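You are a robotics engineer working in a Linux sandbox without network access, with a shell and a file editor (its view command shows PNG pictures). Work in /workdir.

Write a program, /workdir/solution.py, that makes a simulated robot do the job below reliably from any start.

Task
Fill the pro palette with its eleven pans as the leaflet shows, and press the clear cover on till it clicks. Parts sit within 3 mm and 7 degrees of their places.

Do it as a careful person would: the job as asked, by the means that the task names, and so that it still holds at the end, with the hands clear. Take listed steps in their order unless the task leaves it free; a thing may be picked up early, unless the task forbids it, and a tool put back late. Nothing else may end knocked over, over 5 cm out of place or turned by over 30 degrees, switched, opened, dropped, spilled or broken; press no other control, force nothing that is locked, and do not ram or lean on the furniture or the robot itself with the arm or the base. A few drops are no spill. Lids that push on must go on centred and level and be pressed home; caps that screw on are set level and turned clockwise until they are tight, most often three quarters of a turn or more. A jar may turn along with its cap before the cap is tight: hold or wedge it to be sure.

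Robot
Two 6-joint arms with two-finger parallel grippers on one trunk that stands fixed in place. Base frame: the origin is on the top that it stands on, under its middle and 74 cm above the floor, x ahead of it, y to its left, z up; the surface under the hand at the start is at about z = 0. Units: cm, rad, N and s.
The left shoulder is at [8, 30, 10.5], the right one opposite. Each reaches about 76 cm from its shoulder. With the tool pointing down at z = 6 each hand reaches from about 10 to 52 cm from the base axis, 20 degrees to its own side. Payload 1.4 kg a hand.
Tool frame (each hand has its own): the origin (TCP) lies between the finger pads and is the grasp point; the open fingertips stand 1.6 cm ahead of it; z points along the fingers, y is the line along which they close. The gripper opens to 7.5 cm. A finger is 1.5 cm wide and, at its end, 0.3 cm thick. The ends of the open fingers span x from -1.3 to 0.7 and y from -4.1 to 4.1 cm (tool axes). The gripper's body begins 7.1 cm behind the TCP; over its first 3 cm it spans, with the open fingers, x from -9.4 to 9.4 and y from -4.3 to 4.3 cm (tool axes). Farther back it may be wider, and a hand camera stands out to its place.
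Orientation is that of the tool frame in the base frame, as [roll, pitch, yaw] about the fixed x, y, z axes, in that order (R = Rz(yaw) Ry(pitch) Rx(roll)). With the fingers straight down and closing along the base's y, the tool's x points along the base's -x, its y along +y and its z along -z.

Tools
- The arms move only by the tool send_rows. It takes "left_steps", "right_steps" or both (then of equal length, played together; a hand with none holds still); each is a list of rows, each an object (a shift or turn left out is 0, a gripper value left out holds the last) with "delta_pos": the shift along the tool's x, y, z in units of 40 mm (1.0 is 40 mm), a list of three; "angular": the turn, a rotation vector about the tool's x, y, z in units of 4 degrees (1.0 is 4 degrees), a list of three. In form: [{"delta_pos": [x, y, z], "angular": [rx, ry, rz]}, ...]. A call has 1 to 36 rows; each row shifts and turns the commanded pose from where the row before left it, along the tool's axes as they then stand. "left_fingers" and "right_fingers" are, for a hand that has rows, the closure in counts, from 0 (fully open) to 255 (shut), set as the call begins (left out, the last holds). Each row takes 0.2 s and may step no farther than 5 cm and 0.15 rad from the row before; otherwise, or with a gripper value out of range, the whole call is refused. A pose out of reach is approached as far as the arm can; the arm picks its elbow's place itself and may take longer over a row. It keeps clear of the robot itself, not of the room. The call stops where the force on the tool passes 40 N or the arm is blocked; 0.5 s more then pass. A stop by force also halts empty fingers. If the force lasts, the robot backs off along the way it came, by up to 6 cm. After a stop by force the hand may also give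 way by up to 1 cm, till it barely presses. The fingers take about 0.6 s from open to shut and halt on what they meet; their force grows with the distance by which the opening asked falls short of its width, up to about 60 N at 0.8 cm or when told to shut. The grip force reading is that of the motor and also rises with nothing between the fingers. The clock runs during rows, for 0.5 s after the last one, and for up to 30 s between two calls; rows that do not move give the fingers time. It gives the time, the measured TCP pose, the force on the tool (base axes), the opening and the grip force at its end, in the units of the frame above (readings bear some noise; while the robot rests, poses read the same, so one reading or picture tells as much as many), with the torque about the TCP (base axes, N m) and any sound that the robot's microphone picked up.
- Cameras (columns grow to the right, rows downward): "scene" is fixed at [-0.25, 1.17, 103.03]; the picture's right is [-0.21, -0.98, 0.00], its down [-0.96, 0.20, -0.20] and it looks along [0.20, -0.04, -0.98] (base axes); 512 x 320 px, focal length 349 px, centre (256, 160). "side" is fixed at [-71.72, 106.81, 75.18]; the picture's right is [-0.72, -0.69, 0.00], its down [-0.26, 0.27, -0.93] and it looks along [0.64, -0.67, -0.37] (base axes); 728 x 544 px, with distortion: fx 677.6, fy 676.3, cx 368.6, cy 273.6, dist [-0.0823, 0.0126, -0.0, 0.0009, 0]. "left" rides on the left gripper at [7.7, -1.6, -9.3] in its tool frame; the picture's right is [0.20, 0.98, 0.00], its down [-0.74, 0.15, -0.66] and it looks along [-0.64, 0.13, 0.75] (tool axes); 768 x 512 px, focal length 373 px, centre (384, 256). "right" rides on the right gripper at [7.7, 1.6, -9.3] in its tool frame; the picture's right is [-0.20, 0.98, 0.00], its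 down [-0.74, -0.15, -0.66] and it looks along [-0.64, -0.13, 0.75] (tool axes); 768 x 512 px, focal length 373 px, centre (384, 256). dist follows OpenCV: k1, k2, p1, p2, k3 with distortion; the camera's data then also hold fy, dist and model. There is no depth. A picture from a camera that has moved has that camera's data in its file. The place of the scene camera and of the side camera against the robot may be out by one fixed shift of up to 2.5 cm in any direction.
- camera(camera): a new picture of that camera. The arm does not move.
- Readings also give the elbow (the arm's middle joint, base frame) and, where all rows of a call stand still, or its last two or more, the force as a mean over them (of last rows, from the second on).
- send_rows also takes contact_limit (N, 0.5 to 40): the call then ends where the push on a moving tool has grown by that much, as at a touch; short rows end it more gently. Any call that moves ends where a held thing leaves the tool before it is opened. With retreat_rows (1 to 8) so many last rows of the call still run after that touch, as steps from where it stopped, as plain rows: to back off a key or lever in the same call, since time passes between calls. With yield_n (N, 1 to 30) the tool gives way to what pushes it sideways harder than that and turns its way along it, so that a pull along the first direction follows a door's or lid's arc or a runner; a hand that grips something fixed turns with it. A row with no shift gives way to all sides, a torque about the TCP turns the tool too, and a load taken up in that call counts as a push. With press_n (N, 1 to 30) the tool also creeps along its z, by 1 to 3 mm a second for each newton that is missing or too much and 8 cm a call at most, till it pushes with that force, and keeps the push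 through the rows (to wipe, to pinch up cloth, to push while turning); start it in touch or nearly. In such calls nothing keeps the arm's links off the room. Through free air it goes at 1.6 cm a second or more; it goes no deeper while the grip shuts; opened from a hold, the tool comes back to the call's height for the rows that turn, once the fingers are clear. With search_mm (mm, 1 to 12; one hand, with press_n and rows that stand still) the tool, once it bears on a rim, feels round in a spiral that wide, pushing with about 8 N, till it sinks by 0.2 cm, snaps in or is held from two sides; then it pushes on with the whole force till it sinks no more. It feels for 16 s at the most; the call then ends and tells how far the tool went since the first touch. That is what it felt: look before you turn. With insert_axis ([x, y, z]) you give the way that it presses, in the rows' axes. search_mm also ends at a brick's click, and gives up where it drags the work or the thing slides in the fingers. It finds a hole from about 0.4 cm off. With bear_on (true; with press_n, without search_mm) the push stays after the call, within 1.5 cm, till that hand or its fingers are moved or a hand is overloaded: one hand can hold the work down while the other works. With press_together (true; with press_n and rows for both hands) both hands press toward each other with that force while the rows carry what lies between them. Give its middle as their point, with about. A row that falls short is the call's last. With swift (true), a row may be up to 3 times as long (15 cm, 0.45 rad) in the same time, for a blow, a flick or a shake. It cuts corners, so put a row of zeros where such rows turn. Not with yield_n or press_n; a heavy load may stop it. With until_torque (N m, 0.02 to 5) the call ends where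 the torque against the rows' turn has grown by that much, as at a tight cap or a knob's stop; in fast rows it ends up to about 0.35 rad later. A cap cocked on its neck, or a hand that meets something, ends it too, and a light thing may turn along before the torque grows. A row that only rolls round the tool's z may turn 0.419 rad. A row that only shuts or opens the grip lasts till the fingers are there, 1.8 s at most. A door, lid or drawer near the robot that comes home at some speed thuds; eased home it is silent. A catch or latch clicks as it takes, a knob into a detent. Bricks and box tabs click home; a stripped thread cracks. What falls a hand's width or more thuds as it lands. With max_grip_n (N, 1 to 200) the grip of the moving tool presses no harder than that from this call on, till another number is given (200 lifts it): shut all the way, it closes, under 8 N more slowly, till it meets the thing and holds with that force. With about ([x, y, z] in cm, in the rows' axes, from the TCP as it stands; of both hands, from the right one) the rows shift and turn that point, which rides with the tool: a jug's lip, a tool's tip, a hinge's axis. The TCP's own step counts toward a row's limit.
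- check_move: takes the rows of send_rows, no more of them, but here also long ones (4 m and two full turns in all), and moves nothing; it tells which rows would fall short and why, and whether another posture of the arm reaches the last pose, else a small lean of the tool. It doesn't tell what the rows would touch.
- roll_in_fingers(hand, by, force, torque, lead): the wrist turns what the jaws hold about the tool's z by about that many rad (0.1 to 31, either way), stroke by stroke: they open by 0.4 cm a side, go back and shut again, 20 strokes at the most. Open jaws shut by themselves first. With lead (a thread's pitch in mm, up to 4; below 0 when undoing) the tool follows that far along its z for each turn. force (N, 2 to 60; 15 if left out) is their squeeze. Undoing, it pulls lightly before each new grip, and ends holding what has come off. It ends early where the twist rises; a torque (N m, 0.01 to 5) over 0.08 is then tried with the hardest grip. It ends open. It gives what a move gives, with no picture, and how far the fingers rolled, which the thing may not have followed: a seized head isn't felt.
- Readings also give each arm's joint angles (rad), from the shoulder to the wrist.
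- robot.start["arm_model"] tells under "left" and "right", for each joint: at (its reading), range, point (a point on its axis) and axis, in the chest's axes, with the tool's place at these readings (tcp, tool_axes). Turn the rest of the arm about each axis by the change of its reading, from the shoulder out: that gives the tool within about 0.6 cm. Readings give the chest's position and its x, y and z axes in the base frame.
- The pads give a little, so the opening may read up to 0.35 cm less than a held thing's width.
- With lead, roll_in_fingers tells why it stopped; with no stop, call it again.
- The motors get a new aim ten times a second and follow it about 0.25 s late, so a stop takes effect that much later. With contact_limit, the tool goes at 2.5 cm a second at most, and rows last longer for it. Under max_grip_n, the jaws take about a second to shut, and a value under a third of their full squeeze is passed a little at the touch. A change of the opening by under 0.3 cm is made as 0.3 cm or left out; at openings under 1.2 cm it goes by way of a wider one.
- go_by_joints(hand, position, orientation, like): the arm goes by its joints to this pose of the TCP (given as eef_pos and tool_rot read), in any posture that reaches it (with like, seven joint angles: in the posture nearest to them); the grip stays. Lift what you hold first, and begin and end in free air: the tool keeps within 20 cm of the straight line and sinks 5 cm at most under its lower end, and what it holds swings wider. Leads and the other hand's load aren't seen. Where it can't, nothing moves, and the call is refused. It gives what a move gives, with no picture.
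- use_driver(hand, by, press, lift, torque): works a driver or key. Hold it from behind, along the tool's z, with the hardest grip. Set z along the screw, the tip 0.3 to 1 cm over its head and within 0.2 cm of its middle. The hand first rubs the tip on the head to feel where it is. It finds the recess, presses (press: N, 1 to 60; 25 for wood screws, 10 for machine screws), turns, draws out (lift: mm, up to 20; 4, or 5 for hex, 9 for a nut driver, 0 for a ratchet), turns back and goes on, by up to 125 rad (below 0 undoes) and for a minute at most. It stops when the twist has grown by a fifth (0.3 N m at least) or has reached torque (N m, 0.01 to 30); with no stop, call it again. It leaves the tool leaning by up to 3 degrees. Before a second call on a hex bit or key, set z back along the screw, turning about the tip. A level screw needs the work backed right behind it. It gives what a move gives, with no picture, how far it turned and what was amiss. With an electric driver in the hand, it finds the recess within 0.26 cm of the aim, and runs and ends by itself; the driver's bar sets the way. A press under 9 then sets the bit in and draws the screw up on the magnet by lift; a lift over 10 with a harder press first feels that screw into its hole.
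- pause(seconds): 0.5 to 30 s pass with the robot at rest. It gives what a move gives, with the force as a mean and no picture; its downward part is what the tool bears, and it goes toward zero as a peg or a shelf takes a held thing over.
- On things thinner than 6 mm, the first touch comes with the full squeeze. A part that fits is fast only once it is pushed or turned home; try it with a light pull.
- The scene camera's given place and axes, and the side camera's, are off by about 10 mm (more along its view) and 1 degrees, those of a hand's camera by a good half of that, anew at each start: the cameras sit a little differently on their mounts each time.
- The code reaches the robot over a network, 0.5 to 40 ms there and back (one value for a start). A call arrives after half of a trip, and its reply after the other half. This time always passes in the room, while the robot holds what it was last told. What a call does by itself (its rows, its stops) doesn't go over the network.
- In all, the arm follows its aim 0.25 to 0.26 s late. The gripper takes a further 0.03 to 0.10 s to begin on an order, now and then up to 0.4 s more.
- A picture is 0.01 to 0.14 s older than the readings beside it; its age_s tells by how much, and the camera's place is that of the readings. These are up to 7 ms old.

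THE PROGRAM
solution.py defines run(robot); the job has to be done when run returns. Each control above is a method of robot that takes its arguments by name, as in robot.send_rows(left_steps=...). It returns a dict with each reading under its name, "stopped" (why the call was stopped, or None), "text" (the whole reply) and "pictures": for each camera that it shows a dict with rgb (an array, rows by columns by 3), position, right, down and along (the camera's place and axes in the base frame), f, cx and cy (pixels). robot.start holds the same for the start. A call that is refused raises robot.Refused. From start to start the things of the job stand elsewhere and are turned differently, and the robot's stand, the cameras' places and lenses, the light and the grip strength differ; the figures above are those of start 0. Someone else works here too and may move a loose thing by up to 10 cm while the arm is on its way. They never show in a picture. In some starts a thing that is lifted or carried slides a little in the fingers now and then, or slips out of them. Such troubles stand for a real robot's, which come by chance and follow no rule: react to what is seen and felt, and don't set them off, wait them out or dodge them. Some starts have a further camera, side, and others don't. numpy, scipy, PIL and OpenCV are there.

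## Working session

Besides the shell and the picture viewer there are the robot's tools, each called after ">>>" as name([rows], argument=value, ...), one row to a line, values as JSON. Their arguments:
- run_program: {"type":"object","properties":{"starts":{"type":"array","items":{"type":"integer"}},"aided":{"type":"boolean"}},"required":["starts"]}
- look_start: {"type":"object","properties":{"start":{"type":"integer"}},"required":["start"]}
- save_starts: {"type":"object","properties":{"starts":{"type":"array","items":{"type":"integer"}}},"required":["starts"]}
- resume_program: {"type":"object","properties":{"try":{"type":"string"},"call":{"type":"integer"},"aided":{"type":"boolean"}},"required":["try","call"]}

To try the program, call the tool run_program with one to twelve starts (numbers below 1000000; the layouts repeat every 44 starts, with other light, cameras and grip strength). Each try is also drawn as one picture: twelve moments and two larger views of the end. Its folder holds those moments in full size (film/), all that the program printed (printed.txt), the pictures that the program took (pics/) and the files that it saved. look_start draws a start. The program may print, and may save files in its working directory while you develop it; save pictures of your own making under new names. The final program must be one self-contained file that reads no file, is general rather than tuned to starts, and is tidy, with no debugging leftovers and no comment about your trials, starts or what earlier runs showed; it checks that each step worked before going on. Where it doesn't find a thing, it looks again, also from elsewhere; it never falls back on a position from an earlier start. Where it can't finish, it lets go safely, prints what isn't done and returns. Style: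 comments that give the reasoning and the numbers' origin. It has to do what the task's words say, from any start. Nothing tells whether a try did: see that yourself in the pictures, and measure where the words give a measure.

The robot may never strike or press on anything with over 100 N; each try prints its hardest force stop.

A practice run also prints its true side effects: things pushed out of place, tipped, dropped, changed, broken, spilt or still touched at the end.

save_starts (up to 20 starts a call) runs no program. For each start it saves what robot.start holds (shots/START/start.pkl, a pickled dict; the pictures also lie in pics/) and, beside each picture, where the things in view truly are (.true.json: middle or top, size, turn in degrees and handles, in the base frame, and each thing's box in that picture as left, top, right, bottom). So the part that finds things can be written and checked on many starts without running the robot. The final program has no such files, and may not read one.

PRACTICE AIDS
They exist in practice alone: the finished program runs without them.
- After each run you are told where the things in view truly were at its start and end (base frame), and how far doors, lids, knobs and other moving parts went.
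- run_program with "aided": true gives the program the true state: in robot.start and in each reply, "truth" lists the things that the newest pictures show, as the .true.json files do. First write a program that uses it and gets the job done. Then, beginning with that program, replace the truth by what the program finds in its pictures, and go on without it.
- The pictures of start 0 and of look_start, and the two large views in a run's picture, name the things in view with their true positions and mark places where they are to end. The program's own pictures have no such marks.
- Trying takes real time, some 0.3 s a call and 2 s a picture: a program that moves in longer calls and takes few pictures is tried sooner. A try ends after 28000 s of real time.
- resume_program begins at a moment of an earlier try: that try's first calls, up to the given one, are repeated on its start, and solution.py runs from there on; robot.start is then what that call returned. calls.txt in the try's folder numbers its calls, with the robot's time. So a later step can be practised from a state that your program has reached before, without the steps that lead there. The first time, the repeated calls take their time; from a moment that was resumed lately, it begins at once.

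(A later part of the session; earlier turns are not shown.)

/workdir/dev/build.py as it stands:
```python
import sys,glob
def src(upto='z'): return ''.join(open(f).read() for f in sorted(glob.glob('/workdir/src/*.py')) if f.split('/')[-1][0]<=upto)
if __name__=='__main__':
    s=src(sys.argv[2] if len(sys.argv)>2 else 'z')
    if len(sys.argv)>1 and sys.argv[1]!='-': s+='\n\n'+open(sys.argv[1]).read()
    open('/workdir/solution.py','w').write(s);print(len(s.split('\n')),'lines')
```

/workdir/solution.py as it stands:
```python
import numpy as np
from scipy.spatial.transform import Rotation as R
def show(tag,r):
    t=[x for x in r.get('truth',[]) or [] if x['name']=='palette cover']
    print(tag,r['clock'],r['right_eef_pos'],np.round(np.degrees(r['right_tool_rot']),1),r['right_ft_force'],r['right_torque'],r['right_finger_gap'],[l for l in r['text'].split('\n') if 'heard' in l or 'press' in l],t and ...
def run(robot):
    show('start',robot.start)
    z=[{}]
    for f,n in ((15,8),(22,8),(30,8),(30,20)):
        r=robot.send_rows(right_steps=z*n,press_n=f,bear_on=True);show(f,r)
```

```bash
cd /workdir/dev && python build.py dbg.py && wc -l /workdir/solution.py /workdir/src/* && cat /workdir/src/h_job.py
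```

```text
1994 lines
  1993 /workdir/solution.py
   173 /workdir/src/a_geom.py
   109 /workdir/src/b_things.py
   181 /workdir/src/c_vision.py
   272 /workdir/src/d_arm.py
   252 /workdir/src/e_find.py
   182 /workdir/src/f_plan.py
   141 /workdir/src/g_scene.py
   605 /workdir/src/h_job.py
  3908 total


# ---------------------------------------------------------------- the job

GRIP_FORCE = 40    # N; holds a pan against the seating push, and is well within what its metal takes
RELAY_COST = 6     # against the other costs: putting a pan down on the way beats seating it at a stretch
RELEASE = 0.35     # each finger opens this far; 1 cm lies between neighbouring pans, and a finger takes 0.4


def strain(arm, T):
    """What speaks against working at T: far out the arm sags and sticks more, and the wrist's roll has ends."""
    joints = arm.solve(T)
    if joints is None:
        return np.inf
    radius = radius_of(arm.hand, T)
    return (max(radius - 36, 20 - radius, 0) / 8) ** 2 + 0.3 * joints[5] ** 2


class Job:
    def __init__(self, robot):
        self.robot, self.calibration = robot, Calibration()
        self.scene = Scene(self.calibration)
        self.arms = [Arm(robot, hand, self.calibration) for hand in SIDE]
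        for arm, partner in zip(self.arms, self.arms[::-1]):
            arm.partner = partner
            # Where an arm stands there is no wall.
            balls = np.vstack(arm_balls(arm.hand, arm.joints, tool_balls(arm.hand, arm.gap)))
            self.scene.free[arm.hand] = max(PLATE_EDGE, np.max(SIDE[arm.hand] * balls[:, 1] + balls[:, 3]) + 1)
        self.parked = set()
        self.survey = []   # the views taken to get a first idea of the table
        self.tried = []    # (part, arm, grip, tool pose) of the attempts that didn't work out
        self.attempt = None  # and of the one under way
        self.bad_spots = []  # places to put a part down that couldn't be got to

    # ------------------------------------------------------------ getting about

    def room(self, arm, in_tool, blocks):
        """For planning ahead: the other arm will be at rest by then."""
        other = arm.partner
        balls = arm_balls(other.hand, inverse(other.hand, self.rest_pose(other)), tool_balls(other.hand, FULL_GAP))
        return Room(arm, in_tool, self.scene.tall_blocks() + blocks, np.vstack(balls))

    def rest_pose(self, arm):
        return around(arm.hand, 0, 23, 13)

    def travel(self, arm, T, gap=None):
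        """Takes the tool to T over everything that lies on the table, with the other arm out of the way."""
        if arm.partner not in self.parked:
            self.park(arm.partner)
        self.parked.discard(arm)
        self.go(arm, T, gap)

    def park(self, arm):
        self.go(arm, self.rest_pose(arm))
        self.parked.add(arm)

    def go(self, arm, T, gap=None):
        in_tool = tool_balls(arm.hand, max(arm.gap, gap or 0), arm.held, arm.hold)
        low = [floor(TRAVEL_HEIGHT - 1)] + (self.scene.part_blocks(arm.held) if self.scene.has_palette else [])
        other = arm.partner
        room = Room(arm, in_tool, self.scene.tall_blocks() + low, np.vstack(arm_balls(other.hand, other.joints, tool_balls(other.hand, other.gap))))
        goal = arm.solve(T, 0.0)
        path = None if goal is None or room.clearance(goal) < -0.2 else room.route(goal)
        if path is None:
            raise Setback(f"there is no clear way for the {arm.hand} arm")
        arm.follow(path, gap=gap)

    def lowest(self, arm, T, hold=None, part=None):
        """The height of the fingertips or of the held part's lowest point, with the tool at T."""
        balls = tool_balls(arm.hand, 3, part, hold)
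        return (apply(T, balls[:, :3])[:, 2] - balls[:, 3]).min()

    def lifted(self, arm, T, hold=None, part=None, way=UP):
        """T, raised this way till the fingertips and the held part are at travel height, and by 2.5 cm at least."""
        return frame(p=way / max(way[2], 0.3) * max(TRAVEL_HEIGHT + 0.1 - self.lowest(arm, T, hold, part), 2.5)) @ T

    def rise(self, arm, way=UP):
        """Straight out of the work, first slowly."""
        start = arm.tool
        clear = frame(p=1.2 * way) @ start
        top = self.lifted(arm, start, arm.hold, arm.held, way)
        try:
            path = arm.straight(start, clear, 0.4) + arm.straight(clear, top, 1.2)
        except Setback:  # at the end of its reach the shoulder can still lift the whole arm
            path = [arm.dipped(arm.joints, np.zeros(3), z) for z in np.linspace(start[2, 3], top[2, 3], 7)[1:]]
        arm.follow(path)

    def effort(self, arm, T, gap, part, top, tolerance=0.0):
        """What speaks against the way from `top` down to T; infinite if it isn't clear or in reach."""
        path = [arm.solve(T + t * (top - T)) for t in (0, 0.12, 0.3, 0.6, 1)]
        if any(joints is None for joints in path):
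            return np.inf
        # Far from the palette heights are some millimetres out. The part itself tells where the ground is.
        sunk = 0.0
        if arm.held is None and np.linalg.norm((T - part.pose)[:3, 3]) < 3:
            sunk = np.clip(self.scene.ground(part.pose[:3, 3]) - apply(part.pose, part.hull())[:, 2].min(), 0, 0.6)
        room = self.room(arm, tool_balls(arm.hand, gap), self.scene.ground_blocks(sunk) + self.scene.part_blocks(part))
        clearance = min(map(room.clearance, path))
        return np.inf if clearance < -tolerance else strain(arm, T) + 4 * max(0.4 - clearance, 0)

    # ------------------------------------------------------------ looking

    def look(self, arm, afresh=False):
        view = View(arm, self.robot.camera(camera=arm.hand)["pictures"][arm.hand]["rgb"])
        mask = view.mask.copy()
        if arm.held is not None:
            view.shows_hold = self.see_hold(arm, view)
            if not arm.held.is_cover:
                cover_up(mask, apply(inv(self.calibration.mount(arm.hand)) @ arm.hold, arm.held.hull(0.15)))
        view.shows_palette = self.scene.see_palette(view, mask, afresh)
        return view

    def see_hold(self, arm, view):
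        """Measures how the part sits in the fingers; it may have slid or pivoted since."""
        part, mount = arm.held, self.calibration.mount(arm.hand)

        def fit_from(hold):
            if part.is_cover:
                return fit_cover(view, inv(mount) @ hold, [0.3, 0.3, 0.3, 0.06, 0.06, 0.06], (14, 8, 5, 3, 2, 2))
            return fit_pan(view, part, inv(mount) @ hold, 0.4, 0.5, 0.12, (10, 6, 3, 2, 2), held=True)

        fit = fit_from(arm.hold)
        if fit.match < 0.85:
            pivots = (0, 0.06, -0.06, 0.15, -0.15) if part.is_cover else (0, 0.3, -0.3, 0.6, -0.6)
            guesses = [shift(x, 0, TIP + z) @ frame(ry(pivot)) @ shift(z=-TIP) @ arm.hold
                       for x in (0, 0.5, -0.5) for z in (0, 0.4, -0.4) for pivot in pivots]
            other = fit_from(mount @ max(map(fit_from, guesses), key=lambda fit: fit.match).pose)
            between_pads = abs((mount @ other.pose)[1, 3]) < 0.2 and abs((mount @ other.pose)[1, 2]) < 0.1
            if between_pads and other.match > max(0.75, fit.match + 0.08):
                fit = other
        if fit.match > 0.6:
            arm.hold = mount @ frame(fit.pose[:3, :3], fit.pose[:3, 3] * arm.stretch)
        return fit.match > 0.6

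    def loose_parts(self):
        return [part for part in self.scene.parts if not part.seated and all(part is not arm.held for arm in self.arms)]

    def lookouts(self):
        """(arm, tool pose, camera pose, mask) from which to look over the table with shut fingers."""
        found = []
        for arm in self.arms:
            mount = self.calibration.mount(arm.hand)
            mask = cv2.dilate(finger_mask(mount, 0), np.ones((41, 41), np.uint8))
            mask[:20] = mask[:, :25] = mask[:, -25:] = 1
            for inward, radius, roll, (z, pitch) in itertools.product(
                    range(-75, 80, 15), (20, 26, 33, 40), (0, 50, -50, 100, -100), ((13, 0), (15, 14), (9, -10))):
                T = around(arm.hand, -SIDE[arm.hand] * inward * DEG, radius, z, roll * DEG, pitch * DEG)
                if arm.solve(T, 0.12) is not None:
                    found.append((arm, T, T @ mount, mask))
        return found

    def look_from_best(self, worth, afresh=False):
        """Goes to the best lookout that can be reached, as worth(arm, T, camera, mask) has it, and looks."""
        ranked = sorted(((worth(*lookout), i) for i, lookout in enumerate(self.lookouts)), reverse=True)
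        tries = 0
        for value, i in ranked:
            arm, T, _, _ = self.lookouts[i]
            if value <= 0 or tries == 4:
                break
            if self.room(arm, tool_balls(arm.hand, FULL_GAP), []).clearance(inverse(arm.hand, T)) > 1.5:
                try:
                    self.travel(arm, T, gap=0)
                    return self.look(arm, afresh)
                except Setback:
                    tries += 1
        return None

    def views_round(self, centre, spread, count, earlier=(), afresh=False):
        """Yields views, each showing as much as it can of what the ones before it haven't, near `centre` first."""
        places = np.c_[workplace(2.5), np.full(len(workplace(2.5)), BOARD_TOP + PAN_HEIGHT)]
        chance = np.exp(-0.5 * (np.linalg.norm(places[:, :2] - centre[:2], axis=1) / spread) ** 2) + 1e-3
        for view in earlier:
            chance *= 1 - 0.9 * self.scene.sight(view.camera, view.mask, places)
        for _ in range(count):
            view = self.look_from_best(lambda arm, T, camera, mask: (0.7 if arm in self.parked else 1)
                                       * chance @ self.scene.sight(camera, mask, places), afresh)
            if view is None:
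                return
            chance *= 1 - 0.9 * self.scene.sight(view.camera, view.mask, places)
            yield view

    def palette_sight(self, camera, mask):
        """How well a camera there would show the palette's wells."""
        wells = np.array([self.scene.seat_of(pan)[:3, 3] for pan in self.scene.pans])
        return self.scene.sight(camera, mask, wells)

    def calibrate(self, arm, count):
        """Looks at the palette from where the filter is least sure of how it will appear."""
        def worth(other, T, camera, mask):
            sight = self.palette_sight(camera, mask) if other is arm and not any(T is S for S in used) else [0]
            if np.min(sight) == 0:
                return 0
            seen, H = self.calibration.predict(arm.hand, inverse(arm.hand, T), np.zeros(6))
            noise = np.square([0.03] * 3 + [0.002] * 3) * (np.linalg.norm(seen[:3, 3]) / 22) ** 4
            return np.linalg.slogdet(H @ self.calibration.P @ H.T / noise + np.eye(6))[1]

        used, good = [], 0
        for _ in range(count + 3):
            view = self.look_from_best(worth, afresh=True)
            if view is None:
                break
            self.survey.append(view)
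            used.append(min((T for other, T, _, _ in self.lookouts if other is arm), key=lambda T: np.linalg.norm(to_vector(inv(T) @ arm.tool) * [1, 1, 1, 9, 9, 9])))
            good += view.shows_palette
            if good == count:
                break

    def find_mounts(self):
        """Each camera's seat on its hand, from the open fingers in its picture."""
        for arm in self.arms:
            rgb = self.robot.start["pictures"][arm.hand]["rgb"]
            for inward in (0, 0.5, 1, None):
                fit = fit_mount(arm.hand, prepare(rgb), arm.gap)
                if fit.match > 0.75:
                    break
                if inward is None:
                    raise Setback(f"the {arm.hand} camera doesn't show its fingers")
                self.travel(arm, around(arm.hand, -SIDE[arm.hand] * inward, 24, 10), FULL_GAP)  # before another background
                rgb = self.robot.camera(camera=arm.hand)["pictures"][arm.hand]["rgb"]
            self.calibration.mounts[arm.hand] = inv(fit.pose)
            self.survey.append(View(arm, rgb))

    def get_bearings(self):
        scene = self.scene
        self.find_mounts()
        for view in self.views_round(np.array([28.0, 0]), 20, 16, afresh=True):
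            self.survey.append(view)
            if scene.has_palette:
                break
        else:
            raise Setback("the palette wasn't found")
        palette = self.calibration.palette
        for arm, count in zip(sorted(self.arms, key=lambda arm: radius_of(arm.hand, palette)), (4, 3)):
            self.calibrate(arm, count)
        scene.leaflet = find_leaflet(self.survey)
        if scene.leaflet is None:
            for view in self.views_round(palette[:3, 3] + [18, 0, 0], 10, 4):  # it stands behind the board
                self.survey.append(view)
                scene.leaflet = find_leaflet(self.survey)
                if scene.leaflet is not None:
                    break
        for view in self.survey:
            scene.see_parts(view, scene.parts)
        if any(part.pose is None for part in scene.parts):
            for view in self.views_round(palette[:3, 3], 28, 16, self.survey):
                scene.see_parts(view, scene.parts)
                if all(part.pose is not None for part in scene.parts):
                    break

    def find_again(self, part, closely=False):
        """Searches for a part, first round where it last was."""
        centre = (self.calibration.palette if part.pose is None else part.pose)[:3, 3]
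        spread = 28 if part.pose is None else 2 if closely else 8
        part.pose, part.doubt = None, np.inf
        for view in self.views_round(centre, spread, 14):
            self.scene.see_parts(view, self.loose_parts())
            if part.pose is not None:
                return
        raise Setback(f"the {part.name} wasn't found")

    # ------------------------------------------------------------ picking up

    def seatings(self, arm, part, hold):
        """(strain, turn) of each way to turn the part in its seat that is in reach, best first."""
        seat = self.scene.seat_of(part)
        found = [(strain(arm, seat @ frame(rz(turn)) @ inv(hold)), turn) for turn in part.symmetry]
        return sorted(option for option in found if option[0] < np.inf)

    def best_seating(self, arm, part, hold, width):
        """(effort, turn) of the best of them that leaves the fingers room."""
        best = (np.inf, 0.0)
        for least, turn in self.seatings(arm, part, hold):
            if least >= best[0]:
                break
            T = self.scene.seat_of(part) @ frame(rz(turn)) @ inv(hold)
            best = min(best, (self.effort(arm, T, width + 2 * RELEASE, part, self.lifted(arm, T, hold, part)), turn))
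        return best

    def above(self, arm, part, grip):
        """Where the way down to a grip begins, at travel height."""
        return self.lifted(arm, part.pose @ inv(grip.hold), way=part.pose[:3, :3] @ grip.way)
< truncated lines 295-333 >
...rn
        self.scene.leaflet_margin = LEAFLET_MARGIN / 3
        if self.choose_grip(part) is not None:
            return
        apart = lambda other: distances(part.hull(), blocks_of(other)).min()
        for other in sorted((other for other in self.loose_parts() if other is not part and other.pose is not None), key=apart):
            if apart(other) < 6 and self.choose_grip(other) is not None:
                return self.put_down(self.pick(other)[0])
        raise Setback(f"the {part.name} can't be gripped where it lies")

    def descend(self, arm, part, grip):
        """Takes the open fingers down beside the part."""
        T, tip = part.pose @ inv(grip.hold), np.array([0, 0, TIP])
        near = part.pose @ frame(p=grip.way / grip.way[2] * (2.0 if part.is_cover else 1.2)) @ inv(grip.hold)
        for _ in range(4):  # just over it, till the fingers are sure to pass its sides
            arm.line(near, 1.0)
            along, across, above = np.abs(apply(inv(near) @ arm.tool, tip) - tip)
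            if across < 0.05 + (grip.gap - grip.width) / 8 and max(along, above) < 0.25:
                break
        arm.line(T, 0.4, free=False)
        for _ in range(3):  # the elbow is apt to stick and then jump, so the shoulder alone sets the depth right
            miss = apply(arm.tool, tip) - apply(T, tip)
            if not 0.12 < abs(miss[2]) < 0.55:
                break
            arm.follow([arm.dipped(arm.joints, tip, apply(T, tip)[2])], free=False)
        miss = apply(arm.tool, tip) - apply(T, tip)
        if abs(miss[2]) > 0.3 or np.hypot(*miss[:2]) > 0.5:
            raise Setback(f"the fingers didn't get down beside the {part.name}")

    def pick(self, part):
        """Returns the arm that holds the part, lifted, and whether it is to seat it itself."""
        for _ in range(6):
            if part.doubt == np.inf:
                self.find_again(part)
            choice = self.choose_grip(part)
            if choice is None:
                self.make_room(part)
                continue
            arm, grip, direct = choice
            self.attempt = (part, arm, grip, part.pose @ inv(grip.hold))
            self.travel(arm, self.above(arm, part, grip), grip.gap)
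            expected, part.doubt = part.pose, np.inf
            self.scene.see_parts(self.look(arm), self.loose_parts())
            T, top = part.pose @ inv(grip.hold), self.above(arm, part, grip)
            if part.doubt < np.inf and pieces(expected, part.pose, 1.5, 0.25) == 1 and self.effort(arm, T, grip.gap, part, top, 0.06) < np.inf:
                break
            if part.doubt == np.inf:  # it has been moved, or glare hides it from here
                self.tried.append(self.attempt)
        else:
            raise Setback(f"no way to grip the {part.name} was found")
        self.descend(arm, part, grip)
        hold = inv(arm.tool) @ part.pose
        hold[1, 3] = 0  # the fingers centre it
        arm.stay(6, gap=0, max_grip_n=GRIP_FORCE)
        if not grip.width - 0.5 < arm.gap < grip.width + 0.25:
            raise Setback(f"the fingers missed the {part.name}")
        arm.take(part, hold)
        self.rise(arm, part.pose[:3, :3] @ grip.way)
        return arm, direct

    # ------------------------------------------------------------ putting down

    def release(self, arm):
        part = arm.let_go()
        arm.stay(3, gap=arm.width + 2 * (1.0 if part.is_cover else RELEASE))
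        self.rise(arm)

    def free_spots(self, part):
        """Places near the palette where the part would lie flat with room round it, the handiest first."""
        palette, size = self.calibration.palette, np.hypot(*part.half) if not part.is_round else part.half[0]
        local = np.c_[grid(span(30, 1.5), span(36, 1.5)), np.zeros(41 * 49)]
        inside = np.abs(local[:, :2] - [BOARD_MIDDLE, 0]) - BOARD_HALF
        spots = apply(level(palette), local)
        spots[:, 2] = np.where(inside.max(1) < 0, BOARD_TOP, 0) + part.height
        blocks = robot_blocks() + self.scene.tall_blocks() + self.scene.part_blocks(part) + self.scene.ground_blocks()[2:]
        room = np.minimum(distances(spots - [0, 0, 0.5], blocks).min(1) - 1, np.abs(inside.max(1))) - size
        keep = (room > 1) & (spots[:, 0] > 8 + size)  # farther back the post and the plates hem the hand in
        return spots[keep], room[keep]

    def layings(self, arm, spot):
        """Tool poses that lay the held part on this spot: flat, or else so little tilted that it will tip flat."""
        pitch = np.arcsin(np.clip(arm.hold[0, 2], -1, 1))
        for lean in (0, np.clip(pitch / 2, -0.35, 0.35), np.clip(pitch, -0.7, 0.7)):
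            hold = frame(ry(lean) @ arm.hold[:3, :3], arm.hold[:3, 3])
            T = min((frame(rz(yaw), spot) @ inv(hold) for yaw in np.arange(12) * np.pi / 6), key=lambda T: strain(arm, T))
            yield shift(z=spot[2] - arm.held.height - self.lowest(arm, T, arm.hold, arm.held)) @ T, abs(lean)

    def put_down(self, arm):
        """Lays the held part where the arm nearest to the palette can take it with its fingers straight down."""
        part, seat = arm.held, self.scene.seat_of(arm.held)
        near = min(self.arms, key=lambda arm: radius_of(arm.hand, seat))
        for _ in range(3):
            spots, room = self.free_spots(part)
            reach = lambda arm: np.linalg.norm(spots[:, :2] - shoulder(arm.hand)[:2], axis=1)
            cost = (2 * (np.maximum(np.abs(reach(near) - 30) - 6, 0) / 6) ** 2 + (np.maximum(reach(arm) - 38, 0) / 6) ** 2
                    + np.linalg.norm(spots - seat[:3, 3], axis=1) / 20 + np.maximum(3 - room, 0)
                    + sum(20 * (np.linalg.norm(spots - spot, axis=1) < 8) for spot in self.bad_spots))
            best = (np.inf, None, None)
            for i in np.argsort(cost)[:150]:
                if cost[i] >= best[0] - 1.5:
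                    break
                for T, lean in self.layings(arm, spots[i]):
                    total = cost[i] + 20 * lean + 0.3 * self.effort(
                        arm, T, arm.width + 2 * RELEASE + 0.6, part, self.lifted(arm, T, arm.hold, part))
                    best = min(best, (total, spots[i], T), key=lambda option: option[0])
                    if total < np.inf:
                        break
            _, spot, T = best
            if T is None:
                raise Setback(f"there is no room to put the {part.name} down")
            pose = T @ arm.hold
            self.bad_spots.append(spot)
            self.travel(arm, self.lifted(arm, T, arm.hold, part))
            self.bad_spots.pop()
            self.scene.see_parts(self.look(arm), self.loose_parts())
            if pieces(pose, T @ arm.hold, 0.6, 0.12) == 1 and (np.linalg.norm(self.free_spots(part)[0] - spot, axis=1) < 1.2).any():
                break
        self.lay(arm, T, spot[2] - part.height)

    def lay(self, arm, T, ground):
        """Lowers the tool, placed and turned like T, till the held part lies on ground of this height; lets go."""
        part = arm.held
        T = shift(z=ground - self.lowest(arm, T, arm.hold, part)) @ T
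        arm.line(shift(z=0.8) @ T, 1.0)
        arm.line(shift(z=-0.25) @ T, 0.3, free=False)  # a little past it, to be sure of the touch
        self.release(arm)
        part.note(level(shift(z=ground + part.height - part.pose[2, 3]) @ part.pose), 1.0)

    # ------------------------------------------------------------ seating

    def seat(self, arm):
        """Lowers the held part into its seat. Returns False if this hold doesn't allow it."""
        part, scene = arm.held, self.scene
        effort, turn = self.best_seating(arm, part, arm.hold, arm.width)
        if effort == np.inf:
            return False
        aim = lambda height: scene.seat_of(part) @ shift(z=height) @ frame(rz(turn)) @ inv(arm.hold)
        misfit = lambda: scene.misfit(part, arm.tool @ arm.hold)
        self.travel(arm, self.lifted(arm, aim(0), arm.hold, part))
        if not self.look(arm).shows_hold or self.effort(arm, aim(0.3), arm.width + 2 * RELEASE, part, aim(3)) == np.inf:
            return False
        for _ in range(5):
            self.enter(arm, aim)
            if misfit()[1] > 0.15 or part.is_cover:
                self.look(arm)
            aside, above, tilt, _ = misfit()
            # Fingertips that reach farther down than a seated pan stands out meet the palette first.
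            too_deep = max(-self.lowest(arm, inv(arm.hold)) - (part.height - SEAT_DEPTH), 0)
            if above < (0.38 if part.is_cover else 0.2 + min(too_deep, 0.15)) and aside < 0.25 and tilt < 5 * DEG:
                self.release(arm)
                return True
            if abs(above - SEAT_DEPTH) < 0.3 and not part.is_cover and too_deep < 0.2:
                # It stands on the rim, so its height is known: that corrects its distance from the camera, 10 cm up.
                arm.stretch *= 1 + 0.6 * (above - SEAT_DEPTH + 0.04) / 10
            arm.line(aim(SEAT_DEPTH + 0.9), 0.4)
            if too_deep > 0.25:
                break
        raise Setback(f"the {part.name} didn't go into its seat")

    def enter(self, arm, aim):
        """Hovers 3 mm over the seat's rim, lines up, and dips in. The rim's chamfer catches about 1 mm."""
        foot = lambda: apply(arm.hold, [0, 0, -arm.held.height])
        entry = lambda: apply(aim(SEAT_DEPTH - 0.05), foot())

        def hover(height):
            joints = inverse(arm.hand, aim(SEAT_DEPTH - 0.05))
            return forward(arm.hand, arm.dipped(joints, foot(), entry()[2] + 0.05 + height))

        arm.follow(arm.straight(arm.tool, aim(SEAT_DEPTH + 0.9), 0.9) + arm.straight(aim(SEAT_DEPTH + 0.9), hover(0.35), 0.25))
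        self.look(arm)
        for _ in range(3):
            off = inv(hover(0.3) @ arm.hold) @ arm.tool @ arm.hold
            if abs(off[2, 3]) < 0.17 and np.hypot(*off[:2, 3]) < 0.2 and np.linalg.norm(to_vector(off)[3:]) < 0.02 / np.hypot(*arm.held.half) + 0.005:
                break
            arm.line(hover(0.3), 0.25, settle=2)
        arm.trim(foot(), entry())
        dip = [arm.dipped(arm.joints, foot(), entry()[2] + z) for z in (0.15, 0, -0.15, -0.25, -0.25)]
        arm.clicked = arm.partner.clicked = False
        arm.follow(dip + arm.straight(forward(arm.hand, dip[-1]), aim(-0.15), 0.2), free=False)
        self.calibration.loosen_palette(0.03)

    def press_home(self):
        """Presses on the middle of the cover's handle with shut fingers till it clicks. Returns the arm that did.

        While gripped, the cover would tilt with the yielding wrist and bear on one edge.
        """
        top = self.scene.seat_of(self.scene.cover) @ shift(z=HANDLE_HEIGHT + 0.4 + TIP)
        arm, T = min(((arm, top @ frame(pointing_down(yaw))) for arm in self.arms for yaw in np.arange(4) * np.pi / 2),
                     key=lambda option: strain(*option))
        self.travel(arm, shift(z=2) @ T, gap=0)
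        self.look(arm)
        for _ in range(2):
            arm.line(T, 0.5)
        for force in (15, 23, 30, 30):  # catches take up to about 25 N
            arm.stay(10, press_n=force)
            if arm.clicked or arm.partner.clicked:
                break
        self.rise(arm)
        if not (arm.clicked or arm.partner.clicked):
            raise Setback("the cover didn't click")
        return arm

    # ------------------------------------------------------------ one part, and all of them

    def recover(self):
        """After a setback: nothing in the fingers, and the hands up."""
        for arm in self.arms:
            for tries_left in range(5, -1, -1):
                try:
                    if self.lowest(arm, arm.tool, arm.hold, arm.held) < TRAVEL_HEIGHT - 0.5:
                        if arm.held is None:
                            arm.stay(3, gap=arm.gap + 0.8)
                        self.rise(arm)
                    if arm.held is not None:
                        self.look(arm)
                        if tries_left:
                            self.put_down(arm)
                        else:  # no good spot can be got to: right here, then
                            self.lay(arm, arm.tool, self.scene.top_under(arm.held, arm.tool @ arm.hold))
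                    break
                except Setback as why:
                    print("Setback:", why)

    def install(self, part):
        for _ in range(8):
            self.attempt, self.scene.leaflet_margin = None, LEAFLET_MARGIN
            if any(arm.held is not None for arm in self.arms):
                raise Setback("a part can't be put down")
            try:
                arm, direct = self.pick(part)
                if direct and self.seat(arm):
                    view = self.look(self.press_home() if part.is_cover else arm)
                    part.seated = self.scene.is_home(view, part)
                    if part.seated:
                        return
                    self.scene.see_parts(view, [part])
                    raise Setback(f"the {part.name} doesn't sit right")
                self.put_down(arm)
            except Setback as why:
                print("Setback:", why)
                if self.attempt is not None:
                    self.tried.append(self.attempt)
                self.recover()

    def inspect(self):
        """Looks the palette over once more; a pan that two views show out of its seat is done again."""
        doubtful = np.array([pan.seated for pan in self.scene.pans])
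        used = []
        for _ in range(3):
            if doubtful.any():
                view = self.look_from_best(lambda arm, T, camera, mask: doubtful @ self.palette_sight(camera, mask)
                                           * (1 - np.linalg.norm((camera - self.calibration.palette)[:3, 3]) / 60)
                                           * all(np.linalg.norm((camera - earlier)[:3, 3]) > 5 for earlier in used))
                if view is not None:
                    used.append(view.camera)
                    doubtful &= [not self.scene.is_home(view, pan) for pan in self.scene.pans]
        for pan in itertools.compress(self.scene.pans, doubtful):
            pan.seated, pan.doubt = False, np.inf

    def do(self):
        self.get_bearings()
        for _ in range(3):
            for pan in self.scene.pans:
                if not pan.seated:
                    self.install(pan)
            self.inspect()
            if all(pan.seated for pan in self.scene.pans):
                self.install(self.scene.cover)
                return


def run(robot):
    job = Job(robot)
    try:
        job.do()
    except Setback as why:
        print("Giving up:", why)
        job.recover()
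    for arm in job.arms:
        try:
            job.park(arm)
        except Setback as why:
            print("Not at rest:", why)
    missing = [part.name for part in job.scene.parts if not part.seated]
    print("Not in place: " + ", ".join(missing) if missing else "The palette is filled and its cover has clicked on.")
```

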